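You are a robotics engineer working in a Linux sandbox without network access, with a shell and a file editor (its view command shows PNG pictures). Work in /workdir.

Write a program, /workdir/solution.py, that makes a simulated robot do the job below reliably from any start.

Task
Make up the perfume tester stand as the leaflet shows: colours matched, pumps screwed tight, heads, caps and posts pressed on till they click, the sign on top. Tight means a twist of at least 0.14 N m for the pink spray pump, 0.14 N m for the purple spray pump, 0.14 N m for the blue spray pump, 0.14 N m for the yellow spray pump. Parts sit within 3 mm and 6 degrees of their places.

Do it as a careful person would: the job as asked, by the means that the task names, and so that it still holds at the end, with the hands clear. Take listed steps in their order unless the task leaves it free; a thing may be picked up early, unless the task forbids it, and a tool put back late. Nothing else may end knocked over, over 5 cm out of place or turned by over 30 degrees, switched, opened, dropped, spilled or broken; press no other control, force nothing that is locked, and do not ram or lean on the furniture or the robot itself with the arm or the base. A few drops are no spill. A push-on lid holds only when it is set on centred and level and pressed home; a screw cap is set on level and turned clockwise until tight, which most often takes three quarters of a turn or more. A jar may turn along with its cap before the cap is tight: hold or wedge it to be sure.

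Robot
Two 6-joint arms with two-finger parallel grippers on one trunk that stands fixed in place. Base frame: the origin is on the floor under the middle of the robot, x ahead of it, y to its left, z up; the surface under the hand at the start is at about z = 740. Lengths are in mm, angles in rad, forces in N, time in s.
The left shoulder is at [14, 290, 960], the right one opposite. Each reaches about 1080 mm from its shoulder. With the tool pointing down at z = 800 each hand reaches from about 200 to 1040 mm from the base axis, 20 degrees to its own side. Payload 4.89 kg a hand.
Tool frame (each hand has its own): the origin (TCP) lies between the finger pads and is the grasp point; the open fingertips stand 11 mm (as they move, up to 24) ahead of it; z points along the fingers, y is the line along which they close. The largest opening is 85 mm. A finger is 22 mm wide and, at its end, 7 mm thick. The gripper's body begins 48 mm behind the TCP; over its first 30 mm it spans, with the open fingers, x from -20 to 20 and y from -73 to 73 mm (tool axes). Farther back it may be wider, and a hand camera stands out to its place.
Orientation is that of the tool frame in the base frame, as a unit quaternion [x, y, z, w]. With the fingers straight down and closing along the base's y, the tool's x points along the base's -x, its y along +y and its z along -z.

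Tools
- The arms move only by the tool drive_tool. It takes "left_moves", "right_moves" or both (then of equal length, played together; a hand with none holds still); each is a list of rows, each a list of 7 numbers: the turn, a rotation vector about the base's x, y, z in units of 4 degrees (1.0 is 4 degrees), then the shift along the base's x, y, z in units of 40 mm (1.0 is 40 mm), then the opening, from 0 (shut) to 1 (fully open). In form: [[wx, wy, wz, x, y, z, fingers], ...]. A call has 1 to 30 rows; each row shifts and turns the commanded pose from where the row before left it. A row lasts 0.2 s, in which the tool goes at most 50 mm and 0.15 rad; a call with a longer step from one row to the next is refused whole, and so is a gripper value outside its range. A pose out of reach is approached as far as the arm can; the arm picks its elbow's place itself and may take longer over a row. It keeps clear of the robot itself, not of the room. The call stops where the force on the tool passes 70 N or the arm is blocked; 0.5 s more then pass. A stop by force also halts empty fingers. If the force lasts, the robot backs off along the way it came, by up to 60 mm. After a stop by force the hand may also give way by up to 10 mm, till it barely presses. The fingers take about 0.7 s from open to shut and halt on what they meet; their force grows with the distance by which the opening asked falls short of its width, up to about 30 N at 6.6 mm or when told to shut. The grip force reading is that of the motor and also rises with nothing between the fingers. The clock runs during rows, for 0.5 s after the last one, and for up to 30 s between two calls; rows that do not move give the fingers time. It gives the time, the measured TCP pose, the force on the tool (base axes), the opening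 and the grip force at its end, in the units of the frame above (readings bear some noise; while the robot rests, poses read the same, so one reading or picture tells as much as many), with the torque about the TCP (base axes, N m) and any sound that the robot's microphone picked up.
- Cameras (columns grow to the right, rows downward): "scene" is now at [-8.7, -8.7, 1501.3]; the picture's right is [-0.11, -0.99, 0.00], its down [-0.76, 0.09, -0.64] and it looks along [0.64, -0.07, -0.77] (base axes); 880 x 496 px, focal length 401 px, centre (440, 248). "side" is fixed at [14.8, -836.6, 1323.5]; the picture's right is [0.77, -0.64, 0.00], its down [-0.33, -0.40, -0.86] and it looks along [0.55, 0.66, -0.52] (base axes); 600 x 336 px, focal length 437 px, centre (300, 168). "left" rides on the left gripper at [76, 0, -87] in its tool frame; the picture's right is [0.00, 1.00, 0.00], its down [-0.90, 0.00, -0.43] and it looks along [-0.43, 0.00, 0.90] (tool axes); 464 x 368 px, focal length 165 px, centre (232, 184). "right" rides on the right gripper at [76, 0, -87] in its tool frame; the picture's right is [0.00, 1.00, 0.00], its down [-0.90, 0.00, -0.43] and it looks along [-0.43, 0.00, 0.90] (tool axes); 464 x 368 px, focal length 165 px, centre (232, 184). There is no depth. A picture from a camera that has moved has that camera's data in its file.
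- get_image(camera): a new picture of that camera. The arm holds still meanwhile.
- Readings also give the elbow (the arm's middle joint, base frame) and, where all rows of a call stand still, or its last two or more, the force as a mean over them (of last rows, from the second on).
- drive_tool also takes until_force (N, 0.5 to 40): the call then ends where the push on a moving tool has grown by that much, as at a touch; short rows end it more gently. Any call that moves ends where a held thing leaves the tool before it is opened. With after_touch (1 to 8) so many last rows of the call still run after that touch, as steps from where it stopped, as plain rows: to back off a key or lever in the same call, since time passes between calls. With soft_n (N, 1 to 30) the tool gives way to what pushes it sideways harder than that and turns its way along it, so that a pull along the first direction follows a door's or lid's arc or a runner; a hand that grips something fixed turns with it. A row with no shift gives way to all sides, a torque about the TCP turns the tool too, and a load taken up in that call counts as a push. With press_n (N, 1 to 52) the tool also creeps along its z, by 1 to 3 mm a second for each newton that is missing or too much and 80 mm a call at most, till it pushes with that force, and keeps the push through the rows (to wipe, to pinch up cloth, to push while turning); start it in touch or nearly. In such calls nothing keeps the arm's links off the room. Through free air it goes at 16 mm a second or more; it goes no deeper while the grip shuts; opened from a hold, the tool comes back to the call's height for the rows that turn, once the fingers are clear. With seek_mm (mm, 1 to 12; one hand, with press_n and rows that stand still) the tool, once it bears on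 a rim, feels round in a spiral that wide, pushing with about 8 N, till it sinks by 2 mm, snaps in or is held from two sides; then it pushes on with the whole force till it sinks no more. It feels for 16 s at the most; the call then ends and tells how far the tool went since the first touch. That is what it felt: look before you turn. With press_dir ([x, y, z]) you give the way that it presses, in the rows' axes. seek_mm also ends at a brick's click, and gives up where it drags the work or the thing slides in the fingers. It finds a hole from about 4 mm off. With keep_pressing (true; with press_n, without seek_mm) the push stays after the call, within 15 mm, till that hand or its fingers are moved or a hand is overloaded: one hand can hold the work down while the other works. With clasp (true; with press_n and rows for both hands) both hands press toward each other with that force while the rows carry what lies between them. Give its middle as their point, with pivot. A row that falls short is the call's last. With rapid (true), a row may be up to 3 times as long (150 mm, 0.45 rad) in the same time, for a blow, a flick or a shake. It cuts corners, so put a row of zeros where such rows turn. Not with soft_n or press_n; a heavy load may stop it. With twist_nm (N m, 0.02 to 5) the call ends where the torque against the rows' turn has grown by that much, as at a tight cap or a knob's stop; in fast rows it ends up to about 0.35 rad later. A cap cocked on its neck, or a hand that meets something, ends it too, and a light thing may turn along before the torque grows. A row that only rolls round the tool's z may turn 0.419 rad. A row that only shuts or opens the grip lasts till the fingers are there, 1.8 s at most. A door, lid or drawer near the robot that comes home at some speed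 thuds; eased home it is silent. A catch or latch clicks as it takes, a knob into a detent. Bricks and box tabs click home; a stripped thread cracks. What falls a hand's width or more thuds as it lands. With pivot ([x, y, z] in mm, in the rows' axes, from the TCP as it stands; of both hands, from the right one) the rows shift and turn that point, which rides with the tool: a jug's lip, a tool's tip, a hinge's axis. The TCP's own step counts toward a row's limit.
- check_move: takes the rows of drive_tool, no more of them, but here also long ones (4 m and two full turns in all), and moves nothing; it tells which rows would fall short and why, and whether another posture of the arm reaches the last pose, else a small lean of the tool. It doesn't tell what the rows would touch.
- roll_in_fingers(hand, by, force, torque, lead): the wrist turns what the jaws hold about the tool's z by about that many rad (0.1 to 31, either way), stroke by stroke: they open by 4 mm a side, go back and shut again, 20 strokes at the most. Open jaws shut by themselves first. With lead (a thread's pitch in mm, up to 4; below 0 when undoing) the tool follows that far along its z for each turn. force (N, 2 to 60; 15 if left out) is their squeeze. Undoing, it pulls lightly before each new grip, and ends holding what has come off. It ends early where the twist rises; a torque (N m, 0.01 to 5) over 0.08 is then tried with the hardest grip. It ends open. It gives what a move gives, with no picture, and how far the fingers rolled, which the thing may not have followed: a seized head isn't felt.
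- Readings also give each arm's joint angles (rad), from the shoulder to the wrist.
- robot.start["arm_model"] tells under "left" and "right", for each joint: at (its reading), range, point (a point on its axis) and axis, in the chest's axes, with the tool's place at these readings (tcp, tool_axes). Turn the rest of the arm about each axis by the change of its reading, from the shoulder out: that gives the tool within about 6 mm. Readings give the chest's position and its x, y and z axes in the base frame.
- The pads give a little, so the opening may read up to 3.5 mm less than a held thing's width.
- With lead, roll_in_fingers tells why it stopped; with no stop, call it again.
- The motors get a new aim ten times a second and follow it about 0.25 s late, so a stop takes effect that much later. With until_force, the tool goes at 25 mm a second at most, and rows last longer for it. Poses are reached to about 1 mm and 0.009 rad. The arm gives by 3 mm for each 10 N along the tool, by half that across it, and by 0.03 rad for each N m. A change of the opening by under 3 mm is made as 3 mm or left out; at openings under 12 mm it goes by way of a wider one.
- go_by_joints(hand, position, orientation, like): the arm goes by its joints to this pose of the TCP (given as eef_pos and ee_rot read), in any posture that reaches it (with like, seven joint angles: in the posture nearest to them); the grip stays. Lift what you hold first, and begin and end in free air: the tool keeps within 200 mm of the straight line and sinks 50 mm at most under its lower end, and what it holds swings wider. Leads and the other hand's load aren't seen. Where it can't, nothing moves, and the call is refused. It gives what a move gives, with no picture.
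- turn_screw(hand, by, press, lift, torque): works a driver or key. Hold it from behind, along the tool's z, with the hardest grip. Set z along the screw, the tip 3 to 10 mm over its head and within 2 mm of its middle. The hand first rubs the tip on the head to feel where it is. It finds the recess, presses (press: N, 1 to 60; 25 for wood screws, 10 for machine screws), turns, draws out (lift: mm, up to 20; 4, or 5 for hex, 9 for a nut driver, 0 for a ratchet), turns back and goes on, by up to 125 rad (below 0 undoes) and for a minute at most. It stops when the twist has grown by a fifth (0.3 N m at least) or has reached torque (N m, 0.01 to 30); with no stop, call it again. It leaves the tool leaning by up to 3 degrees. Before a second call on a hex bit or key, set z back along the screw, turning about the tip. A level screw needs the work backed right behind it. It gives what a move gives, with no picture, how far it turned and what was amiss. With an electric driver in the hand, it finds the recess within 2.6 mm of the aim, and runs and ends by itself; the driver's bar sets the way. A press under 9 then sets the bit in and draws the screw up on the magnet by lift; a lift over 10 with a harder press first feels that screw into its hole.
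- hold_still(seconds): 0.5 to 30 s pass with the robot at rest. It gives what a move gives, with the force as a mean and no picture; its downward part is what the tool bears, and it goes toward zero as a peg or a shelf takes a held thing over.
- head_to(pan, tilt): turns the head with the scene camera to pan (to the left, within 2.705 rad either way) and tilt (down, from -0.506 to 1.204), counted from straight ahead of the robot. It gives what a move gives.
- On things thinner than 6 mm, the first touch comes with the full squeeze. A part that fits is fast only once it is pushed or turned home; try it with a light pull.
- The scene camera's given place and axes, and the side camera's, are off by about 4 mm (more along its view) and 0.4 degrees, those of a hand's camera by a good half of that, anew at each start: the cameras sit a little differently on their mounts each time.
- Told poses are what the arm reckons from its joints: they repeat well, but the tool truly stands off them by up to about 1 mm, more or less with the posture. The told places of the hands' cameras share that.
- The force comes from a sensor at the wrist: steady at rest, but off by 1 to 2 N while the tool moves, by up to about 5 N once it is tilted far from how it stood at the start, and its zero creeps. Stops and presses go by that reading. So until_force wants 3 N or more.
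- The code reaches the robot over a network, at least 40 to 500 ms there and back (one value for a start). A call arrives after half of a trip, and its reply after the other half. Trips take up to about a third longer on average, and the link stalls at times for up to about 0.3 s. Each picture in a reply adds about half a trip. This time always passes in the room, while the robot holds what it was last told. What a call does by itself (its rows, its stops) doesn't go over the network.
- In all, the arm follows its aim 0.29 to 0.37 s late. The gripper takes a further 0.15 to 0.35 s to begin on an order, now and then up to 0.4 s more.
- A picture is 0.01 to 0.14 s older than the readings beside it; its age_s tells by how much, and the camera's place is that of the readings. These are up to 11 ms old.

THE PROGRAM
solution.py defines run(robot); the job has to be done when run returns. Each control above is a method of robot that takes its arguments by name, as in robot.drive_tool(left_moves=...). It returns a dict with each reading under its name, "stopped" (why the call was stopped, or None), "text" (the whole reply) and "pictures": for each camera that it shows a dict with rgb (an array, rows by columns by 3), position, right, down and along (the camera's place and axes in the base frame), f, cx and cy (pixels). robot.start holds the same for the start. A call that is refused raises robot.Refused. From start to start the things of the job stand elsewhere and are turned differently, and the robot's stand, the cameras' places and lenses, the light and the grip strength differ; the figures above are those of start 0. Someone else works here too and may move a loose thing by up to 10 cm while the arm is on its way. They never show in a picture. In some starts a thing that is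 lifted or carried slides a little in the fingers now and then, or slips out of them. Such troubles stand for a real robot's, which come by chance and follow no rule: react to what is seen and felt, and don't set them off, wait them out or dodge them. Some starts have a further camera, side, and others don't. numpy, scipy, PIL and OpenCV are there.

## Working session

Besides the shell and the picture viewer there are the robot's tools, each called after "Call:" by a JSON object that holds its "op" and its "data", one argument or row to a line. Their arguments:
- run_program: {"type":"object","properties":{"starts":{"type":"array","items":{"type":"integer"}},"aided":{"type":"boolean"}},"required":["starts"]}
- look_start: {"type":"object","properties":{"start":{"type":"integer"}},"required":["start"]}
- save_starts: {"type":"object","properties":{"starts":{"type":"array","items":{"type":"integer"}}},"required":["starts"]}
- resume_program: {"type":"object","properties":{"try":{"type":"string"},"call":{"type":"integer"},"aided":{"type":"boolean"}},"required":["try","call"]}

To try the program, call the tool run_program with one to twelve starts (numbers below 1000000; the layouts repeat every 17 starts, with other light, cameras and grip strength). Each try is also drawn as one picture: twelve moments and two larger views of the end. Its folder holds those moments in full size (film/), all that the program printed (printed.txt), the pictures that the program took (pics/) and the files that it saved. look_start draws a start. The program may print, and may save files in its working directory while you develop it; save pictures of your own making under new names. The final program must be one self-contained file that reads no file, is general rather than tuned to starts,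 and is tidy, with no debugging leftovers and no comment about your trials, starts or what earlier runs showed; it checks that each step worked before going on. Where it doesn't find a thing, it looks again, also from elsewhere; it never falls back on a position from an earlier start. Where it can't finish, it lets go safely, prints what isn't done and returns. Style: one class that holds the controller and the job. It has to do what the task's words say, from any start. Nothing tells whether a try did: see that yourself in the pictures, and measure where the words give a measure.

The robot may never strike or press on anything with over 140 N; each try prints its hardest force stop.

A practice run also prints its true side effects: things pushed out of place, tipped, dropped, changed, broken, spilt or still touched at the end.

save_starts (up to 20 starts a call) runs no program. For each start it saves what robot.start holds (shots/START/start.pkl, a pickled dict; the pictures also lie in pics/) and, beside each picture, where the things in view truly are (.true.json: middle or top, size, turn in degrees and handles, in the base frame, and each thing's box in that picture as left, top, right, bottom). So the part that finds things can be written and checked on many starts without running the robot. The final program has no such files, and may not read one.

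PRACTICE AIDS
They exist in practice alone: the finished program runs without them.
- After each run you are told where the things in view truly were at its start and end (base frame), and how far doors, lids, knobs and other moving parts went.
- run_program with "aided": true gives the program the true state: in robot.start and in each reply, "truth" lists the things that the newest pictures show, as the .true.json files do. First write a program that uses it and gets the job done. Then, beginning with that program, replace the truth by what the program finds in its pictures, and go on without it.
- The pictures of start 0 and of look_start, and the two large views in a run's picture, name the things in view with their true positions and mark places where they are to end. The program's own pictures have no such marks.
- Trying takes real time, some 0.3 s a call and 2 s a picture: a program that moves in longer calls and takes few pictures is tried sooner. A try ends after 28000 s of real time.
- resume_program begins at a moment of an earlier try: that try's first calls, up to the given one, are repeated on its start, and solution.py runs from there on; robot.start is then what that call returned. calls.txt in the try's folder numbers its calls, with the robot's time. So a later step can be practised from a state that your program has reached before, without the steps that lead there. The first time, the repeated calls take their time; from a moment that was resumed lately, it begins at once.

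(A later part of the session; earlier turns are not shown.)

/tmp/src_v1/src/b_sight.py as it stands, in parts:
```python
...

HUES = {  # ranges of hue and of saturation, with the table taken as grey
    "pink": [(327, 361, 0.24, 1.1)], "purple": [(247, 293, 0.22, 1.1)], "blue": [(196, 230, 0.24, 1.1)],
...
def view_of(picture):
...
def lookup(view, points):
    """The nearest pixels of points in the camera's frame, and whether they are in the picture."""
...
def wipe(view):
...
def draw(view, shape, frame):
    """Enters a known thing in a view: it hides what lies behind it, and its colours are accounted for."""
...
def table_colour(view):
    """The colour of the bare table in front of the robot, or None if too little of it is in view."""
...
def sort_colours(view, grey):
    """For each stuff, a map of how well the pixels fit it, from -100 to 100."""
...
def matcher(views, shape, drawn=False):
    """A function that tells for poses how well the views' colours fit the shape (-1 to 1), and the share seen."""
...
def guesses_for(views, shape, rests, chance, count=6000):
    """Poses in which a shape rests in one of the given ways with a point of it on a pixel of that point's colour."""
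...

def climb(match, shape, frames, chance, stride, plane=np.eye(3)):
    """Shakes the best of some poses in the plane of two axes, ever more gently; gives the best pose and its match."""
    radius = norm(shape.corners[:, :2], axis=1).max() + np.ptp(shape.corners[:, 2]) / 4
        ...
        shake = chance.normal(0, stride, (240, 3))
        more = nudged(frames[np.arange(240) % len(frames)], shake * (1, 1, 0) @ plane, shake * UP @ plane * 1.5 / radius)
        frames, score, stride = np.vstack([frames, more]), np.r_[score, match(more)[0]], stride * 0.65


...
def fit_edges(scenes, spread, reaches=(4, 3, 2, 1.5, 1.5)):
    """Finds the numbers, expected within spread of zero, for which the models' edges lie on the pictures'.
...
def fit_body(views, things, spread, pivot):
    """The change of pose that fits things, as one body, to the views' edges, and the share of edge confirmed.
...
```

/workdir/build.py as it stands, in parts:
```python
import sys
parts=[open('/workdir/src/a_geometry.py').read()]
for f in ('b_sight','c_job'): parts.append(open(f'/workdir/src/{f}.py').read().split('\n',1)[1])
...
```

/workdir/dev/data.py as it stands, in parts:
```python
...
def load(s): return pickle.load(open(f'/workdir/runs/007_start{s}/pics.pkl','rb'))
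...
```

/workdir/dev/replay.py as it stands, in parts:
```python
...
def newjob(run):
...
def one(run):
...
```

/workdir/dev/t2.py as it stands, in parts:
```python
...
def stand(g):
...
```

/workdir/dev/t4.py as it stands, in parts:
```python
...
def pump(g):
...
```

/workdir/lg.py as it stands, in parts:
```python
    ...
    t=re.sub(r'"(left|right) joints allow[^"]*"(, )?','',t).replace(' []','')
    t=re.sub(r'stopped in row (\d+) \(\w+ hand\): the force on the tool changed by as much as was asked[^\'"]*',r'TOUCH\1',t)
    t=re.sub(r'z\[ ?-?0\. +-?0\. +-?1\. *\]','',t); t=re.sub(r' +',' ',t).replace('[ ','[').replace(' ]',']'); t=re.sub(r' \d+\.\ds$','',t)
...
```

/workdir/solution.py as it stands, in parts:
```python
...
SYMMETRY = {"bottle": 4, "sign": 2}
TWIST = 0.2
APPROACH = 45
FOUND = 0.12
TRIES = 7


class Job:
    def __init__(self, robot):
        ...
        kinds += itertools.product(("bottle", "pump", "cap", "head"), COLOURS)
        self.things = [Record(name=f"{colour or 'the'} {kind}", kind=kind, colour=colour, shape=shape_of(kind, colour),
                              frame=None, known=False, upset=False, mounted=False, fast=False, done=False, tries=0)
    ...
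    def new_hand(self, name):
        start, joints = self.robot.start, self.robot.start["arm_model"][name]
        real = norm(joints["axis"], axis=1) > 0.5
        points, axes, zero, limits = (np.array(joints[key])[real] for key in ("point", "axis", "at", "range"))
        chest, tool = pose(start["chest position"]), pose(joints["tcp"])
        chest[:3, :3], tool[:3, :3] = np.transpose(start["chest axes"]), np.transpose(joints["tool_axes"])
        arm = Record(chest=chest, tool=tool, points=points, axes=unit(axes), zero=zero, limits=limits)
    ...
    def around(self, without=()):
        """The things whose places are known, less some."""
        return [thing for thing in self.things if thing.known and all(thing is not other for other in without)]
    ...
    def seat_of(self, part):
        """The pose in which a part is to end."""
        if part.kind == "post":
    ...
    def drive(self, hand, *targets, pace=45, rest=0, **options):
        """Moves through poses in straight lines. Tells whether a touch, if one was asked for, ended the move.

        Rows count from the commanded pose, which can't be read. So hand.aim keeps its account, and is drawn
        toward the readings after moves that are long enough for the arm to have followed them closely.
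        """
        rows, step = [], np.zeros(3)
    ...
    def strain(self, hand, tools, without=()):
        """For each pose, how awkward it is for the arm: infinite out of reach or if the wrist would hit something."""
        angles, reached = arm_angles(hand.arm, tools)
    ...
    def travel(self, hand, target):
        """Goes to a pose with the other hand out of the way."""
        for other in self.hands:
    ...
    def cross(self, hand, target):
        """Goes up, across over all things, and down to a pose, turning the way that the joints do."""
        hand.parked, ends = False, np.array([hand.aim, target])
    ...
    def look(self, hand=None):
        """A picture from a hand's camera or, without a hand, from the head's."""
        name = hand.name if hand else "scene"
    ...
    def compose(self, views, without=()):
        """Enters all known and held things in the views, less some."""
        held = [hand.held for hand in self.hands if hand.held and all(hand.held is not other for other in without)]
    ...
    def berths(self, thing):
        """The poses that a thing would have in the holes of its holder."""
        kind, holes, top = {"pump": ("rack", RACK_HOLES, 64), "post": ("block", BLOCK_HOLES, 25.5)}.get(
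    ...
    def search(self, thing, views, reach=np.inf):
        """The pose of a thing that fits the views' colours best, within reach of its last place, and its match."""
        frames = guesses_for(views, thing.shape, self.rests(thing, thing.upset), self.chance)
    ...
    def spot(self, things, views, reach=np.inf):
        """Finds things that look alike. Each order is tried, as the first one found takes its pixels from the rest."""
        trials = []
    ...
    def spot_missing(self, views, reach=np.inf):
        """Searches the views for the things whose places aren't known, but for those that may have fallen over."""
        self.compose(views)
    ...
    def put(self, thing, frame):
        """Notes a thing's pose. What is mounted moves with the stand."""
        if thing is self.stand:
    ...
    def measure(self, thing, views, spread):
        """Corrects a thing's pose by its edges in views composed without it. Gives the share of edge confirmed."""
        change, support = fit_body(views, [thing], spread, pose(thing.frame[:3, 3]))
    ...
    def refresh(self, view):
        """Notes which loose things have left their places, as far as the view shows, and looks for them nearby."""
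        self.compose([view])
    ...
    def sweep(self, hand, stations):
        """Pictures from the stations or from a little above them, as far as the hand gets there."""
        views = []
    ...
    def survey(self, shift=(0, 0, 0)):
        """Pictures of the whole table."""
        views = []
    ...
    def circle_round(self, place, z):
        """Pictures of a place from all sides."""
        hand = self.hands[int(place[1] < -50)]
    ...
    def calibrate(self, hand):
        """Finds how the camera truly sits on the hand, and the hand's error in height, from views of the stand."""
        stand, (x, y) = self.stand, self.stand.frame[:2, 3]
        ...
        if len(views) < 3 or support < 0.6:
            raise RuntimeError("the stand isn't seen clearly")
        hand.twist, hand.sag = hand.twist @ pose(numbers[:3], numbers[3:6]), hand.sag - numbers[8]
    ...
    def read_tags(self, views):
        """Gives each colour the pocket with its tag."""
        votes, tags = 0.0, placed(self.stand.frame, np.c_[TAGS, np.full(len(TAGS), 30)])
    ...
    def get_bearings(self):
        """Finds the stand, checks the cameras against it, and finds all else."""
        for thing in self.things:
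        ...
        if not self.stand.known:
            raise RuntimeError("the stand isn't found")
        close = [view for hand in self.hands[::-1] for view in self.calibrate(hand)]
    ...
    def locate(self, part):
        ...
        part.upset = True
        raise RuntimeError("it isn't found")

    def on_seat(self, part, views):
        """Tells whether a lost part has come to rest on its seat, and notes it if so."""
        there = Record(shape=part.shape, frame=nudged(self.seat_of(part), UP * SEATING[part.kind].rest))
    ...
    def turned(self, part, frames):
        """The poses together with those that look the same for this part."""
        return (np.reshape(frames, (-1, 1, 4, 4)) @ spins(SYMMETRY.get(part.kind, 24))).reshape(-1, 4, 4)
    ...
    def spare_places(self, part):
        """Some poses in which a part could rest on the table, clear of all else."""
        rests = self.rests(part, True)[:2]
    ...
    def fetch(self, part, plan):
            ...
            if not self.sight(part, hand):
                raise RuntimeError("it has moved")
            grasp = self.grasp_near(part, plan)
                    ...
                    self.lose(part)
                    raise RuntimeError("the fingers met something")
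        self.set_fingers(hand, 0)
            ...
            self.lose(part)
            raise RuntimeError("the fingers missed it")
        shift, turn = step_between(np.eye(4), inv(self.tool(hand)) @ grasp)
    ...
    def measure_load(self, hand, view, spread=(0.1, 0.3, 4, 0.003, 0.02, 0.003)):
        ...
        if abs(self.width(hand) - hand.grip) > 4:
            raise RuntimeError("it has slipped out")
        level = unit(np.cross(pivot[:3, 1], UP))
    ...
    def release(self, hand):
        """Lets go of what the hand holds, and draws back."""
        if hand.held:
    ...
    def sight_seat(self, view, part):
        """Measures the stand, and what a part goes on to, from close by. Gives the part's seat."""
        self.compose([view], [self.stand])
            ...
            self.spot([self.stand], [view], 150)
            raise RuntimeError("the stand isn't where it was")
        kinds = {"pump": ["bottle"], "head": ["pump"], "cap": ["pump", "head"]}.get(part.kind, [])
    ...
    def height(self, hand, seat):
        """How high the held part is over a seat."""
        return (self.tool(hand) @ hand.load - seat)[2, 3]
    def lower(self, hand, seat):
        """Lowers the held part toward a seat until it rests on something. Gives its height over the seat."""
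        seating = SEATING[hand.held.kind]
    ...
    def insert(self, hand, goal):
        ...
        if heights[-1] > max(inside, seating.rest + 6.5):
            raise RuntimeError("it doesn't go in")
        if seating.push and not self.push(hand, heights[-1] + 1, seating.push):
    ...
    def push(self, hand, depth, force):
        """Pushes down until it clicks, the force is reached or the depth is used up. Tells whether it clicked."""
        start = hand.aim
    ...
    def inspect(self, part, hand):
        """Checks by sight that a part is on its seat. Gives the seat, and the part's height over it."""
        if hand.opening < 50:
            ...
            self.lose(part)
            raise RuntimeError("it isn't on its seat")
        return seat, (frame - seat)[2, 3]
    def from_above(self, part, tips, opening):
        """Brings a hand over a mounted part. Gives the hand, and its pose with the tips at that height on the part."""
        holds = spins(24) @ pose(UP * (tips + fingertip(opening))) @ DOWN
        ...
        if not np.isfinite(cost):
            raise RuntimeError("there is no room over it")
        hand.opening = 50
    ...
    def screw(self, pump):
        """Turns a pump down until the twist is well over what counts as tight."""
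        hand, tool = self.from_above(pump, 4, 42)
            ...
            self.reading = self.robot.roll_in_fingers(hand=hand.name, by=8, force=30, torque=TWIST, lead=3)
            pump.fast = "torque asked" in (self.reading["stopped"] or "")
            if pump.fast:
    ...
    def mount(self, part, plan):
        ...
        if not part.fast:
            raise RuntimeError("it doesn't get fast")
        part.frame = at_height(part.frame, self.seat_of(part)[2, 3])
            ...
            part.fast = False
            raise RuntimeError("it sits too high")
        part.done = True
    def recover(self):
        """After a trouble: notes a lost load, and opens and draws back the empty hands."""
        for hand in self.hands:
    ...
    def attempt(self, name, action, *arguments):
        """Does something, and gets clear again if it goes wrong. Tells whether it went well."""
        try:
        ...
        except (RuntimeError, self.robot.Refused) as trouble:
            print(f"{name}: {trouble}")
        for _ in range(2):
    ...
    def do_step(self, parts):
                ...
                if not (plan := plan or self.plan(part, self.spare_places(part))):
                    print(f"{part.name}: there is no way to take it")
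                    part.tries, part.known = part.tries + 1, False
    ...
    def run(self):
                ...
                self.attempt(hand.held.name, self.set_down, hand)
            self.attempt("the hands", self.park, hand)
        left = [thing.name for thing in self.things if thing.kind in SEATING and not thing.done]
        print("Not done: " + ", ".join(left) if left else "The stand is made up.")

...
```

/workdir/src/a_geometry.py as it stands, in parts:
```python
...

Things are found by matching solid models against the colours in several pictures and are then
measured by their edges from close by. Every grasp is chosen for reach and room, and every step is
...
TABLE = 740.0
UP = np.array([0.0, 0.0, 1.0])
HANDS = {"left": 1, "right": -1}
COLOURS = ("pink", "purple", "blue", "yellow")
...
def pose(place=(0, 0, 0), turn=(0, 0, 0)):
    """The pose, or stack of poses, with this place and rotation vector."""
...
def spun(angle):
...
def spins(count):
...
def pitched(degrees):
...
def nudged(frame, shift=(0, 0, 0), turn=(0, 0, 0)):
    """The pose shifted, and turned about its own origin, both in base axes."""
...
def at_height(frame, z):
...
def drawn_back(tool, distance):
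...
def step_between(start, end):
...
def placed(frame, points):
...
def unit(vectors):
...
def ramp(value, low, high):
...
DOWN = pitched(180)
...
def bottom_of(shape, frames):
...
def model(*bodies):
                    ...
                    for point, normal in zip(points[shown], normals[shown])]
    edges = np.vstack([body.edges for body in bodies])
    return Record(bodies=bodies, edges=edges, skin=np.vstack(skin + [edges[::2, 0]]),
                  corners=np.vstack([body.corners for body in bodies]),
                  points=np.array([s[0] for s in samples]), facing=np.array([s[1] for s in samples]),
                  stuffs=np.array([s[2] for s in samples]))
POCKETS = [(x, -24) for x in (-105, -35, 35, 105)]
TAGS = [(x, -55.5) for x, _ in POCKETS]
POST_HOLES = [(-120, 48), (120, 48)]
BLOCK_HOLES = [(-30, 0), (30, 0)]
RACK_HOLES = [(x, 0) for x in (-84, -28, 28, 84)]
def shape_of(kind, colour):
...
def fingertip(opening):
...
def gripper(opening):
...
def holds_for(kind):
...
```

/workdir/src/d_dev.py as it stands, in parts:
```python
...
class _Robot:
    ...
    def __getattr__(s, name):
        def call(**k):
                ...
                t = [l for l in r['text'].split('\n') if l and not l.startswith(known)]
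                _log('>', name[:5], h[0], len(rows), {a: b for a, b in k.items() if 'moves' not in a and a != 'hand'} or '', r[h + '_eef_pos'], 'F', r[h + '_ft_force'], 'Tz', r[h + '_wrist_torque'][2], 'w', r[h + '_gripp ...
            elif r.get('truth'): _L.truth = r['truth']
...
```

View /workdir/view/a.png

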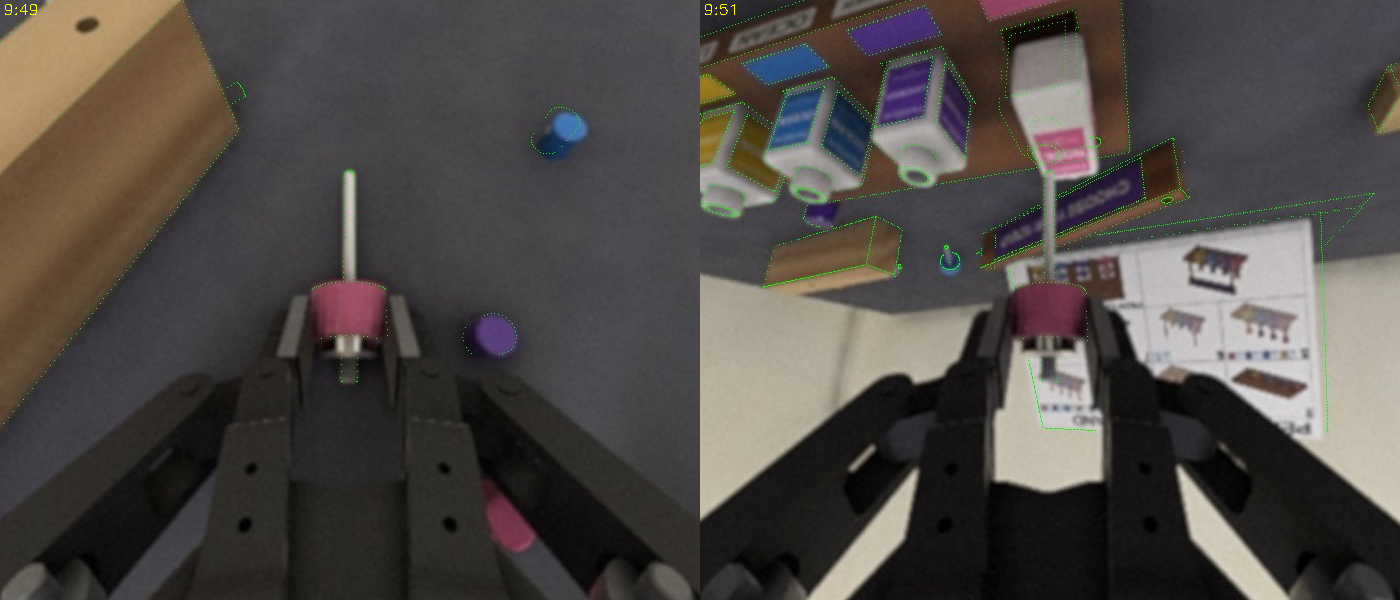

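```bash
cd /workdir; cp -r src /tmp/src_v2; cat > src/c_job.py <<'EOF'
from b_sight import *
# ---------------------------------------------------------------- the job

SEATING = {  # in the leaflet's order: heights over the seat at the last look, on the rim and at rest; the spacing of
    # tries on the rim; the force to feel with and the most that a click may take
    "bottle": Record(gap=48, rim=22, rest=0, spacing=2, feel=10, push=0),
    "pump": Record(gap=80, rim=13, rest=10.5, spacing=1.2, feel=4, push=0),
    "head": Record(gap=45, rim=10, rest=5.5, spacing=1.2, feel=4, push=30),
    "cap": Record(gap=45, rim=6, rest=1.5, spacing=1.2, feel=4, push=32),
    "post": Record(gap=42, rim=19.5, rest=2, spacing=1.2, feel=10, push=45),
    "sign": Record(gap=45, rim=24, rest=0, spacing=1.2, feel=6, push=0)}
RESTS = {"bottle": (0, 90), "pump": (90, 77.5), "head": (0, 90, 180), "cap": (0, 90, 180), "post": (90,)}
SYMMETRY = {"bottle": 4, "sign": 2}
LARGE = ("stand", "rack", "block", "sign")
FLAT = (2.5, 2.5, 0, 0, 0, 0.05)
TWIST = 0.2
APPROACH = 45
CLEAR = 0.43
TRIES = 12


class Job:
    def __init__(self, robot):
        self.robot, self.reading = robot, robot.start
        self.chance = np.random.default_rng(0)
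        self.hands = [self.new_hand(name) for name in HANDS]
        self.greys, self.daring, self.clicked = {}, 0, False
        kinds = [(kind, None) for kind in ("leaflet", *LARGE, "post", "post")]
        kinds += itertools.product(("bottle", "pump", "cap", "head"), COLOURS)
        self.things = [Record(name=f"{colour or 'the'} {kind}", kind=kind, colour=colour, shape=shape_of(kind, colour),
                              frame=None, known=False, upset=False, mounted=False, pressed=False, fast=False,
                              done=False, tries=0) for kind, colour in kinds]
        self.stand, self.pockets = self.thing("stand"), {}

    def new_hand(self, name):
        start, joints = self.robot.start, self.robot.start["arm_model"][name]
        real = norm(joints["axis"], axis=1) > 0.5
        points, axes, zero, limits = (np.array(joints[key])[real] for key in ("point", "axis", "at", "range"))
        chest, tool = pose(start["chest position"]), pose(joints["tcp"])
        chest[:3, :3], tool[:3, :3] = np.transpose(start["chest axes"]), np.transpose(joints["tool_axes"])
        arm = Record(chest=chest, tool=tool, points=points, axes=unit(axes), zero=zero, limits=limits)
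        hand = Record(name=name, side=HANDS[name], arm=arm, sag=0.0, twist=np.eye(4), opening=85, parked=False,
                      held=None, load=None, origin=None, misses=0)
        hand.aim = self.tool(hand)
        hand.camera = inv(hand.aim) @ view_of(start["pictures"][name]).told
        return hand

    def all_of(self, kind):
        return [thing for thing in self.things if thing.kind == kind]

    def thing(self, kind, colour=None):
        return next(thing for thing in self.all_of(kind) if thing.colour == colour)

    def around(self, without=()):
        """The things whose places are known, less some."""
        return [thing for thing in self.things if thing.known and all(thing is not other for other in without)]

    def neighbours(self, part, reach):
        """The loose parts that come within reach of a part, the nearest first."""
        tree = cKDTree(placed(part.frame, part.shape.skin))
        gaps = [(tree.query(placed(thing.frame, thing.shape.skin))[0].min(), thing)
                for thing in self.around([part]) if thing.kind in SEATING and not thing.mounted]
        return [thing for gap, thing in sorted(gaps, key=lambda one: one[0]) if gap < reach]

    def column(self, part):
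        """A part, and those of its colour that are on the stand."""
        return [part] + [thing for thing in self.things if thing.mounted and part.colour and thing.colour == part.colour]

    def holder(self, part):
        return next((hand for hand in self.hands if hand.held is part), None)

    def seat_of(self, part):
        """The pose in which a part is to end."""
        if part.kind == "post":
            return self.stand.frame @ pose((*POST_HOLES[part is self.all_of("post")[0]], 30))
        if part.kind == "sign":
            return self.stand.frame @ pose((0, POST_HOLES[0][1], 145.3))
        height = {"bottle": 8, "pump": 80, "head": 108, "cap": 98.7}[part.kind]
        return self.stand.frame @ pose((*self.pockets[part.colour], height))

    def put(self, thing, frame):
        """Notes a thing's pose. What is mounted moves with the stand."""
        if thing is self.stand:
            for part in self.things:
                if part.mounted:
                    part.frame = frame @ inv(thing.frame) @ part.frame
        thing.frame, thing.known = frame, True

    def lose(self, part):
        part.known = part.mounted = part.pressed = part.fast = part.done = False
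        part.upset = True

    # ------------------------------------------------------------ moving

    def tool(self, hand):
        turn = Rotation.from_quat(self.reading[hand.name + "_ee_rot"]).as_rotvec()
        return pose(self.reading[hand.name + "_eef_pos"] + UP * hand.sag, turn)

    def width(self, hand):
        return self.reading[hand.name + "_gripper_width"]

    def drive(self, hand, *targets, pace=45, rest=0, **options):
        """Moves through poses in straight lines. Tells whether a touch, if one was asked for, ended the move.

        Rows count from the commanded pose, which can't be read. So hand.aim keeps its account, and is drawn
        toward the readings after moves that are long enough for the arm to have followed them closely.
        """
        rows, step = [], np.zeros(3)
        for target in targets:
            step, turn = step_between(hand.aim, target)
            count = int(np.ceil(max(norm(step) / pace, norm(turn) / 0.14, 1e-3)))
            rows += [np.r_[np.degrees(turn) / 4 / count, step / 40 / count, hand.opening / 85].tolist()] * count
            hand.aim = target
        rows += [[0.0] * 6 + [hand.opening / 85]] * rest
        for first in range(0, len(rows), 30):
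            self.reading = self.robot.drive_tool(**{hand.name + "_moves": rows[first:first + 30]}, **options)
            self.clicked |= "snap" in self.reading["text"] or "click" in self.reading["text"]
            if "out of reach" in self.reading["text"]:
                raise RuntimeError("the arm doesn't get there")
            if stopped := self.reading["stopped"]:
                break
        shift, turn = step_between(hand.aim, self.tool(hand))
        if stopped and "as was asked" not in stopped:
            raise RuntimeError(stopped)
        if stopped:
            hand.aim = nudged(hand.aim, unit(step) * (shift @ unit(step)))
        elif norm(step) > 3.5:
            hand.aim = nudged(hand.aim, shift / 2, turn / 2)
        return bool(stopped)

    def set_fingers(self, hand, opening):
        hand.opening = min(opening, 85)
        self.drive(hand, rest=2)

    def cloud(self, without=()):
        skins = [placed(thing.frame, thing.shape.skin) for thing in self.around(without)]
        return cKDTree(np.vstack([np.zeros((1, 3))] + skins), balanced_tree=False)

    def room(self, tools, skin, without=()):
        """For each tool pose, the least gap from points that ride with it to the things around, up to 30 mm.

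        Some slack is taken off for the points far behind the TCP, which stray more.
        """
        gaps = self.cloud(without).query(placed(tools, skin), distance_upper_bound=38)[0]
        return np.minimum((gaps + 0.04 * np.minimum(skin[:, 2], 0)).min(1), 30)

    def skin_of(self, hand):
        """Points on a hand and on what it holds, in the tool frame."""
        skins = [gripper(round(opening)).skin for opening in (self.width(hand), hand.opening)]
        return np.vstack([skins[0], placed(hand.load, hand.held.shape.skin[::4]) if hand.held else skins[1]])

    def strain(self, hand, tools, without=()):
        """For each pose, how awkward it is for the arm: infinite out of reach or if the wrist would hit something."""
        angles, reached = arm_angles(hand.arm, tools)
        joints = arm_chain(hand.arm, angles)[1]
        wrist = np.stack([drawn_back(tools, 242)[:, :3, 3], joints[:, 4], joints[:, 3],
                          0.75 * joints[:, 3] + 0.25 * joints[:, 2]], 1)
        gaps = np.minimum(self.cloud(without).query(wrist, distance_upper_bound=100)[0], wrist[..., 2] - TABLE).min(1)
        ahead, own_side = np.hstack([wrist, tools[:, None, :3, 3]]).T[:2] * [[[1]], [[hand.side]]]
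        free = (np.hypot(ahead - 60, own_side + 420) > 400) & (-380 < own_side) & (own_side < 800)
        cost = (3 * ramp(gaps, 100, 72) + 2 * ramp(abs(angles[:, 5]), 1.8, 3) + 2 * ramp(angles[:, 2], 0.9, 0.3)
                + 4 * ramp(abs(angles[:, 4] - np.pi / 2), 0.8, 1.5) + 2 * ramp(own_side[-1], 0, -400))
        return np.where(reached & (gaps > 72) & free.all(0), cost, np.inf)

    def travel(self, hand, target):
        """Goes to a pose with the other hand out of the way."""
        for other in self.hands:
            if other is not hand and not other.parked:
                self.park(other)
        self.cross(hand, target)

    def cross(self, hand, target):
        """Goes up, across over all things, and down to a pose, turning the way that the joints do."""
        hand.parked, ends = False, np.array([hand.aim, target])
        angles = arm_angles(hand.arm, ends)[0]
        turns = arm_chain(hand.arm, np.linspace(*angles, 21))[0]
        sweep = 20 * max(norm(step_between(*pair)[1]) for pair in zip(turns, turns[1:]))
        count = 2 + int(max(norm(step_between(*ends)[0]) / 44, sweep / 0.135))
        path, line = arm_chain(hand.arm, np.linspace(*angles, count))[0], np.linspace(*ends[:, :3, 3], count)
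        floor = TABLE + (100 if all(post.known or self.holder(post) for post in self.all_of("post")) else 200)
        skin = self.skin_of(hand)
        for height in np.arange(floor, 1200, 20):
            path[:, :3, 3] = np.maximum(line, (-np.inf, -np.inf, height))
            if placed(path, skin)[..., 2].min() > floor and self.room(path, skin).min() > 25:
                break
        self.drive(hand, *path, target, rest=1)
        if norm(step_between(self.tool(hand), target)[0]) > 2:
            hand.aim = self.tool(hand)
            self.drive(hand, target, rest=1)

    def park(self, hand):
        self.cross(hand, nudged(DOWN, (330, 600 * hand.side, 1080), UP * 0.5 * hand.side))
        hand.parked = True

    # ------------------------------------------------------------ seeing

    def look(self, hand=None):
        """A picture from a hand's camera or, without a hand, from the head's."""
        name = hand.name if hand else "scene"
        view = view_of(self.robot.get_image(camera=name)["pictures"][name])
        view.hand = hand
        wipe(view)
        if hand:
            self.align(view)
            view.tool = nudged(view.told @ inv(hand.camera), UP * hand.sag)
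            draw(view, gripper(round(self.width(hand))), view.tool)
            view.hand_depth = view.depth
            if hand.held:
                hand.held.frame = view.tool @ hand.load
        grey, greys = table_colour(view), self.greys.setdefault(name, [])
        if grey is not None:
            greys.append(grey)
        sort_colours(view, np.median(greys, 0) if greys else np.full(3, 90.0))
        return view

    def align(self, view):
        if view.hand:
            view.frame = nudged(view.told @ view.hand.twist, UP * view.hand.sag)

    def compose(self, views, without=()):
        """Enters all known and held things in the views, less some."""
        held = [hand.held for hand in self.hands if hand.held and all(hand.held is not other for other in without)]
        for view in views:
            wipe(view)
            for thing in self.around(without) + held:
                draw(view, thing.shape, thing.frame)

    def rests(self, thing, upset):
        """The ways in which a thing may rest on the table. Unless it was upset, only the first is expected."""
        frames = np.array([pitched(angle) for angle in RESTS.get(thing.kind, [0])[:None if upset else 1]])
        return nudged(frames, np.outer(TABLE - bottom_of(thing.shape, frames), UP))

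    def upheld(self, thing, frames):
        """The poses, those over the stand raised on to its top."""
        if not (thing.upset and self.stand.known):
            return frames
        middles = placed(inv(self.stand.frame) @ frames, thing.shape.middle)[:, 0]
        levels = TABLE + 30 * (abs(middles[:, :2]) < (145, 66)).all(1)
        return nudged(frames, np.outer(levels - bottom_of(thing.shape, frames), UP))

    def berths(self, thing):
        """The poses that a thing would have in the holes of its holder."""
        kind, holes, top = {"pump": ("rack", RACK_HOLES, 64), "post": ("block", BLOCK_HOLES, 25.5)}.get(
            thing.kind, (None, None, None))
        if kind and self.thing(kind).known:
            return self.thing(kind).frame @ pose([(*hole, top) for hole in holes])
        return []

    def search(self, thing, views, reach=np.inf):
        """The pose of a thing that fits the views' colours best, within reach of its last place, and its match."""
        rests = self.rests(thing, thing.upset)
        if thing.upset:
            rests = np.vstack([rests, nudged(rests, UP * 30)])
        frames = guesses_for(views, thing.shape, rests, self.chance)
        allowed = (abs(frames[:, :2, 3] - (700, 0)) < (420, 750)).all(1)
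        allowed &= abs(self.upheld(thing, frames) - frames)[:, 2, 3] < 1
        if thing.kind == "leaflet":
            allowed &= frames[:, 0, 0] > 0.9
        if thing.frame is not None:
            allowed &= norm(frames[:, :2, 3] - thing.frame[:2, 3], axis=1) < reach
        match, stride = matcher(views, thing.shape), np.ptp(thing.shape.corners, axis=0).max() / 12 + 2
        found = [(None, -1)]
        if allowed.any():
            found.append(climb(match, thing.shape, frames[allowed][:1500], self.chance, stride))
        if len(berths := self.berths(thing)):
            frame, score = climb(match, thing.shape, berths, self.chance, 2)
            found.append((frame, score + 0.1))
        return max(found, key=lambda one: one[1])

    def spot(self, things, views, reach=np.inf):
        """Finds things that look alike. Each order is tried, as the first one found takes its pixels from the rest."""
        trials = []
        for order in itertools.permutations(things):
            trial, copies = [], [copy.copy(view) for view in views]
            for view in copies:
                view.depth, view.spent = view.depth.copy(), copy.deepcopy(view.spent)
            for thing in order:
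                frame, score = self.search(thing, copies, reach)
                if score > 0.12:
                    trial.append((thing, frame, score))
                    for view in copies:
                        draw(view, thing.shape, frame)
            trials.append(trial)
        for thing, frame, _ in max(trials, key=lambda trial: sum(score for *_, score in trial)):
            self.put(thing, frame)
            if thing.kind in LARGE:
                self.measure(thing, [view for view in views if view.hand], (4, 4, 0, 0, 0, 0.05))
            for view in views:
                draw(view, thing.shape, thing.frame)

    def spot_missing(self, views, reach=np.inf):
        """Searches the views for the things whose places aren't known, but for those that may have fallen over."""
        self.compose(views)
        for thing in self.things[1:]:
            if not (thing.known or thing.upset or self.holder(thing)):
                twins = [self.thing("cap", thing.colour)] if thing.kind == "pump" else []
                self.spot([thing] + [twin for twin in twins if not (twin.known or twin.upset or self.holder(twin))],
                          [view for view in views if view.hand or thing.kind in LARGE], reach)

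    def measure(self, thing, views, spread):
        """Corrects a thing's pose by its edges in views composed without it. Gives the share of edge confirmed."""
        change, support = fit_body(views, [thing], spread, pose(thing.frame[:3, 3]))
        if support > 0.35:
            self.put(thing, change @ thing.frame)
        return support

    def best_fit(self, part, views, starts, pivot=None):
        """Fits a part by its edges in views composed without it. Each start is a pose, its spread and a bonus.

        Gives the best pose, with the share of edge confirmed and the match of the colours there.
        """
        match, fits = matcher(views, part.shape), []
        for frame, spread, bonus in starts:
            change, support = fit_body(views, [Record(shape=part.shape, frame=frame)], spread,
                                       pose(placed(frame, part.shape.middle)[0]) if pivot is None else pivot)
            colour = match((change @ frame)[None])[0][0]
            fits.append(Record(frame=change @ frame, support=support, colour=colour, merit=bonus + support + 0.3 * colour))
        return max(fits, key=lambda fit: fit.merit)

    def refresh(self, view):
        """Notes which loose things have left their places, as far as the view shows, and looks for them nearby."""
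        self.compose([view])
        for thing in self.around([self.thing("leaflet")]):
            (score,), (share,) = matcher([view], thing.shape, drawn=True)(thing.frame[None])
            if share > 0.45 and score < -0.6 and not thing.mounted:
                thing.known = False
        self.spot_missing([view], 130)

    def sweep(self, hand, stations):
        """Pictures from the stations or from a little above them, as far as the hand gets there."""
        views = []
        for tool in stations:
            tools = pose(np.outer(np.arange(6) * 25, UP)) @ tool
            usable = np.isfinite(self.strain(hand, tools)) & (self.room(tools, self.skin_of(hand)) > 25)
            if usable.any():
                self.travel(hand, tools[usable][0])
                views.append(self.look(hand))
        return views

    def survey(self, shift=(0, 0, 0)):
        """Pictures of the whole table."""
        views = []
        for hand, lanes in zip(self.hands, ((400, 80), (-560, -250))):
            places = [(x, lanes[0], 990) for x in (500, 680, 860)] + [(x, lanes[1], 990) for x in (860, 680, 500)]
            views += self.sweep(hand, pose(np.add(places, shift)) @ DOWN)
        return views

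    def circle_round(self, place, z):
        """Pictures of a place from all sides."""
        centre = np.clip(place[:2], (400, -680), (920, 600))
        stations = pose((*centre, z)) @ spun(np.radians([-135, -45, 45, 135])) @ pose((-90, 0, 0)) @ DOWN
        return self.sweep(self.hands[int(place[1] < -50)], stations)

    def calibrate(self, hand):
        """Finds how the camera truly sits on the hand, and the hand's error in height, from views of the stand."""
        stand, (x, y) = self.stand, self.stand.frame[:2, 3]
        bearing = np.arctan2(y - 420 * hand.side, x - 60) + 0.2 * hand.side
        sides = (-135, 0, 20), (-45, 0, 20), (-45, 35, 80), (45, 35, 80), (45, 0, 20), (135, 0, 20)
        views = self.sweep(hand, [pose((x, y, 950), UP * (bearing + np.radians(yaw))) @ pose((out, 0, 0))
                                  @ pitched(180 + lean) for yaw, lean, out in sides])
        self.compose(views, [stand])
        self.put(stand, climb(matcher(views, stand.shape), stand.shape, stand.frame[None], self.chance, 5)[0])

        def scenes(numbers):
            frame = nudged(stand.frame, numbers[6:9], UP * numbers[9])
            return [(view, stand.shape, inv(view.frame @ pose(numbers[:3], numbers[3:6])) @ frame) for view in views]

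        numbers, support = fit_edges(scenes, (4, 4, 6, 0.01, 0.01, 0.01, 4, 4, 2, 0.02), (5, 4, 3, 2, 1.5, 1.5))
        if len(views) < 2 or support < 0.6:
            raise RuntimeError("the stand isn't seen clearly")
        hand.twist, hand.sag = hand.twist @ pose(numbers[:3], numbers[3:6]), hand.sag - numbers[8]
        hand.aim = nudged(hand.aim, -UP * numbers[8])
        self.put(stand, nudged(stand.frame, numbers[6:9] * (1, 1, 0), UP * numbers[9]))
        return views

    def read_tags(self, views):
        """Gives each colour the pocket with its tag."""
        votes, tags = 0.0, placed(self.stand.frame, np.c_[TAGS, np.full(len(TAGS), 30)])
        for view in views:
            pixels, inside = lookup(view, placed(inv(view.frame), tags))
            votes += np.array([view.maps[colour][pixels] * inside for colour in COLOURS], float)
        order = max(itertools.permutations(range(len(TAGS))), key=lambda order: np.trace(votes[:, order]))
        self.pockets = {colour: POCKETS[index] for colour, index in zip(COLOURS, order)}

    def get_bearings(self, shift):
        """Finds the stand, checks the cameras against it, and finds all else."""
        for thing in self.things:
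            thing.known, thing.frame = False, None
        for hand in self.hands:
            self.park(hand)
        views = [self.look()]
        self.spot([self.thing("leaflet")], views)
        views += self.survey((shift, shift, 0))
        self.compose(views)
        self.spot([self.stand], views)
        if not self.stand.known:
            raise RuntimeError("the stand isn't found")
        close = [view for hand in self.hands[::-1] for view in self.calibrate(hand)]
        for view in views + close:
            self.align(view)
        self.read_tags(close)
        self.spot_missing(views + close[::3])

    def locate(self, thing):
        """Looks for a thing that isn't where it was: first around its last place, then over the whole table."""
        for shift in (None, (0, 0, 0), (60, 110, 20))[thing.frame is None:]:
            views = self.survey(shift) if shift else self.circle_round(thing.frame[:3, 3], 960)
            self.spot_missing(views, np.inf if shift else 300)
            if thing is self.stand:
                if thing.known:
                    return
                continue
            if not thing.known:
                thing.upset = True
                if self.on_seat(thing, views):
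                    return
                self.spot([thing], views)
            if thing.known and self.examine(thing):
                return
        raise RuntimeError("it isn't found")

    def fit_on_seat(self, part, views, seat):
        """Fits a part that is thought to be on a seat, at whatever height. Gives None if it isn't there."""
        self.compose(views, [part])
        heights = np.arange(0, SEATING[part.kind].rim + 3, 3)
        fit = self.best_fit(part, views, [(nudged(seat, UP * height), (0.5, 0.5, 1.5, 0, 0, 0.01), -height / 400)
                                          for height in heights])
        return fit.frame if fit.support > CLEAR and fit.merit > CLEAR else None

    def on_seat(self, part, views):
        """Tells whether a lost part has come to rest on its seat, and notes it if so."""
        if (frame := self.fit_on_seat(part, views, self.seat_of(part))) is not None:
            part.frame, part.known, part.mounted, part.upset = frame, True, True, False
        return part.mounted

    def examine(self, part):
        """Finds from close by how a part rests, which may be askew. Tells whether it is truly there."""
        shape, middle = part.shape, placed(part.frame, part.shape.middle)[0]
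        views = self.circle_round(middle, middle[2] + 125)
        self.compose(views, [part])
        match, frames = matcher(views, shape), [part.frame]
        for rest in spins(24) @ self.rests(part, True)[:, None]:
            rest = nudged(rest, (middle - placed(rest, shape.middle)[:, 0]) * (1, 1, 0))
            frames.append(climb(match, shape, self.upheld(part, rest), self.chance, 4)[0])
        frames += [pose(place) @ spun(np.pi) @ pose(-place) @ frame for frame in frames if abs(frame[2, 2]) < 0.5
                   for place in placed(frame, shape.middle)]
        fit = self.best_fit(part, views, [(frame, spread, bonus + 0.04 * (frame[2, 2] > 0.9)) for frame in frames
                                          for spread, bonus in ((FLAT, 0), ((3, 3, 3, 0.15, 0.15, 0.1), -0.08))])
        part.frame, part.known = fit.frame, fit.support > CLEAR and fit.merit > CLEAR
        return part.known

    # ------------------------------------------------------------ grasping

    def best_tool(self, tools, opening, without, hands):
        """For each hand, the least cost among the poses, for reach and for room on the way in, and its number."""
        shape, costs = gripper(round(opening)), np.full((len(hands), len(tools)), np.inf)
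        usable = np.flatnonzero((tools[:, 2, 2] < 0.1) & (abs(tools[:, 2, 1]) < 0.52))
        usable = usable[bottom_of(shape, tools[usable]) > TABLE + 2]
        gaps = np.full(len(usable), np.inf)
        for back in (0, 20, APPROACH, 70, 100):
            gaps = np.minimum(gaps, self.room(drawn_back(tools[usable], back), shape.skin, without))
            usable, gaps = usable[gaps > 2.5], gaps[gaps > 2.5]
            if not len(usable):
                break
        else:
            both = np.vstack([tools[usable], drawn_back(tools[usable], 100)])
            costs[:, usable] = [self.strain(hand, both, without).reshape(2, -1).max(0) for hand in hands]
            costs[:, usable] += 6 * ramp(gaps, 9, 2.5) + 2 * ramp(gaps, 22, 9) + 8 * abs(tools[usable, 2, 1])
        costs += self.daring * self.chance.random(costs.shape)
        return costs.min(1), costs.argmin(1)

    def turned(self, part, frames):
        """The poses together with those that look the same for this part."""
        return (np.reshape(frames, (-1, 1, 4, 4)) @ spins(SYMMETRY.get(part.kind, 24))).reshape(-1, 4, 4)

    def plan(self, errands):
        """The cheapest hand and grasp for one of some errands, or None. Each is a part, its pose and its goals."""
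        best, least = None, np.inf
        for hold in holds_for(errands[0][0].kind):
            if least < hold.cost + 1 + 2 * self.daring:
                break
            for part, frame, goals in errands:
                grasps, opening = self.turned(part, frame) @ hold.tool, hold.width + 8
                costs, picks = self.best_tool(grasps, opening, [part], self.hands)
                costs += hold.cost + part.tries + self.daring * self.chance.random()
                costs += [0.7 * hand.parked for hand in self.hands]
                if costs.min() < least:
                    costs += self.best_tool(self.turned(part, goals) @ hold.tool, opening, self.column(part), self.hands)[0]
                if costs.min() < least:
                    least, index = costs.min(), costs.argmin()
                    best = Record(cost=least, part=part, frame=frame, hand=self.hands[index], hold=hold,
                                  grasp=grasps[picks[index]])
        return best

    def spare_places(self, part):
        """Some poses in which a part could rest on the table, clear of all else."""
        rests = self.rests(part, True)[int(part.kind == "pump"):2]
        frames = (pose(self.chance.uniform((500, -400, 0), (850, 400, 0), (300, 3)))
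                  @ spun(self.chance.uniform(0, 2 * np.pi, 300)) @ rests[np.arange(300) % len(rests)])
        gaps = self.cloud([part]).query(placed(frames, part.shape.skin[::10]))[0].min(1)
        return frames[np.argsort(-np.minimum(gaps, 60), kind="stable")[:16]]

    def sight(self, part, hand):
        """Measures a loose part and its neighbours from close by. Tells whether it is still about where it was."""
        view, before = self.look(hand), part.frame
        self.compose([view], [part])
        coloured = climb(matcher([view], part.shape), part.shape, before[None], self.chance, 3.5)[0]
        fit = self.best_fit(part, [view], [(before, FLAT, 0.1), (coloured, FLAT, 0)])
        part.known = fit.support > 0.3 and fit.colour > -0.35 and fit.support + fit.colour > 0.3
        if part.known:
            part.frame = fit.frame
        self.refresh(view)
        for other in self.neighbours(part, 40):
            self.compose([view], [other])
            self.measure(other, [view], FLAT)
        return part.known and norm(part.frame[:3, 3] - before[:3, 3]) < 10

    def fetch(self, plan):
        """Takes a part as planned, looking twice on the way in, and lifts it."""
        part, hand, hold = plan.part, plan.hand, plan.hold
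        hand.opening = hold.width + 8
        self.travel(hand, drawn_back(plan.grasp, 100))
        for legs in ([(90, 10), (30, 5)], [(25, 5), (5, 5), (0, 2)]):
            if not self.sight(part, hand):
                raise RuntimeError("it has moved")
            grasps = part.frame @ spins(SYMMETRY.get(part.kind, 720)) @ hold.tool
            grasp = grasps[np.argmax((grasps[:, :3, :3] * plan.grasp[:3, :3]).sum((1, 2)))]
            if self.room(drawn_back(grasp, np.arange(0, 90, 15)), self.skin_of(hand), [part]).min() < 1.2:
                raise RuntimeError("something is in the way")
            for back, pace in legs:
                if self.drive(hand, drawn_back(grasp, back), pace=pace, rest=1, until_force=5) and back:
                    self.lose(part)
                    raise RuntimeError("the fingers met something")
        self.set_fingers(hand, 0)
        if not -4 < self.width(hand) - hold.width < 1.5:
            self.lose(part)
            raise RuntimeError("the fingers missed it")
        shift, turn = step_between(np.eye(4), inv(self.tool(hand)) @ grasp)
        hand.load = pose((shift[0], PAD_OFFSET, shift[2]), turn * (0, 1, 0)) @ inv(hold.tool)
        hand.held, hand.origin, hand.misses, part.known = part, self.tool(hand) @ hand.load, 0, False
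        self.measure_load(hand, self.look(hand), carried=False)
        self.drive(hand, nudged(hand.aim, UP * 30), pace=10)

    def measure_load(self, hand, view, carried=True):
        """Finds how the held part sits in the fingers. Tells whether that is clear.

        On the way it may have slid downward, as the hand stood at the grasp, as it stands now, or in between.
        """
        part, pivot = hand.held, view.tool @ pose(UP * 15)
        if self.width(hand) < 2:
            raise RuntimeError("it has slipped out")
        level = unit(np.cross(pivot[:3, 1], UP))
        pivot[:3, :3] = np.transpose([level, pivot[:3, 1], np.cross(level, pivot[:3, 1])])
        starts = [(part.frame, (0.3 if carried else 1, 0.3, 0.4, 0.003, 0.003, 0.003), 0.05)]
        first = part.frame[:3, :3] @ hand.origin[2, :3]
        for way in unit(np.linspace(UP, first, 1 + round(2 * norm(first - UP))))[:None if carried else 0]:
            way = way - pivot[:3, 1] * (way @ pivot[:3, 1])
            starts += [(nudged(part.frame, -way * slide), (0.7, 0.3, 1.5, 0.003, 0.005, 0.003), -slide / 1000)
                       for slide in range(3, 39, 3)]
        self.compose([view], [part])
        fit = self.best_fit(part, [view], starts, pivot)
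        if fit.support > CLEAR:
            part.frame, hand.load = fit.frame, inv(view.tool) @ fit.frame
        return fit.support > CLEAR

    def goal_for(self, hand, goal):
        """The goal, turned as the held part allows so that it is handiest; or None if it can't be reached."""
        goals = self.turned(hand.held, goal)
        (cost,), (index,) = self.best_tool(goals @ inv(hand.load), self.width(hand) + 8, self.column(hand.held), [hand])
        return goals[index] if np.isfinite(cost) else None

    def release(self, hand):
        """Lets go of what the hand holds, and draws back."""
        if hand.held:
            self.put(hand.held, self.tool(hand) @ hand.load)
        hand.held = None
        if not hand.opening:
            self.set_fingers(hand, round(self.width(hand)) + 9)
        self.drive(hand, drawn_back(hand.aim, APPROACH), pace=15, rest=1)

    def set_down(self, hand):
        """Puts the held part down where it is handy to take anew or, failing that, back where it was."""
        part = hand.held
        goals = [self.goal_for(hand, place) for _ in range(2) for place in self.spare_places(part)]
        goals = [goal for goal in goals if goal is not None][:12] or [hand.origin]
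        onward = self.plan([(part, goal, self.seat_of(part)) for goal in goals])
        goal = onward.frame if onward else goals[0]
        self.travel(hand, nudged(goal, UP * 60) @ inv(hand.load))
        self.measure_load(hand, self.look(hand))
        for height, pace in ((50, 10), (10, 5), (-4, 1.5)):
            if self.drive(hand, nudged(goal, UP * height) @ inv(hand.load), pace=pace, until_force=4):
                break
        self.release(hand)
        part.frame, part.upset = goal, True

    # ------------------------------------------------------------ assembling

    def sight_seat(self, view, part):
        """Measures the stand, and what a part goes on to, from close by. Gives the part's seat."""
        self.compose([view], [self.stand])
        if self.measure(self.stand, [view], (1.5, 1.5, 0, 0, 0, 0.005)) < CLEAR:
            self.stand.known = False
            raise RuntimeError("the stand isn't where it was")
        kinds = {"pump": ["bottle"], "head": ["pump"], "cap": ["pump", "head"]}.get(part.kind, [])
        below, seat = [self.thing(kind, part.colour) for kind in kinds], self.seat_of(part)
        self.compose([view], below)
        change, support = fit_body([view], below, (0.6, 0.6, 0, 0, 0, 0), pose(seat[:3, 3]))
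        return change @ seat if support > 0.35 else seat

    def height(self, hand, seat):
        """How high the held part is over a seat."""
        return (self.tool(hand) @ hand.load - seat)[2, 3]

    def lower(self, hand, seat):
        """Lowers the held part toward a seat until it rests on something. Gives its height over the seat."""
        seating, start = SEATING[hand.held.kind], self.height(hand, seat)
        legs = [(start - 4, 4, 4), (seating.rim + 3, 4, seating.feel)] * (start > seating.rim + 11)
        for height, pace, force in (legs or [(seating.rim + 3, 4, 4)]) + [(seating.rest - 4, 1.2, seating.feel)]:
            if self.drive(hand, nudged(seat, UP * height) @ inv(hand.load), pace=pace, rest=1, until_force=force):
                break
        return self.height(hand, seat)

    def feel_in(self, hand, seat):
        """Lowers the held part into a seat. Where it stops on the rim, it is lifted and tried a little to the side."""
        seating, heights = SEATING[hand.held.kind], []
        inside = (seating.rim + seating.rest) / 2
        shifts = TAPS * seating.spacing + 0.3 * min(self.daring, 1) * self.chance.uniform(-1, 1, 3) * (1, 1, 0)
        for shift in shifts:
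            heights.append(self.lower(hand, seat @ pose(shift)))
            if not inside < heights[-1] < seating.rim + 6:
                break
            self.drive(hand, nudged(hand.aim, UP * (seating.rim + 7 - heights[-1])))
        else:
            heights.append(self.lower(hand, seat @ pose(shifts[np.argmin(heights)])))
        if heights[-1] > max(inside, seating.rest + 5):
            raise RuntimeError("it doesn't go in")
        return heights[-1]

    def insert(self, hand, seat):
        """Sets the held part on its seat, pushes it on if it is to click, and lets go."""
        part, seating = hand.held, SEATING[hand.held.kind]
        spin, self.clicked = inv(self.seat_of(part)) @ seat, False
        hand.misses += 1
        self.travel(hand, nudged(seat, UP * (seating.gap + 10)) @ inv(hand.load))
        for last in (False, True):
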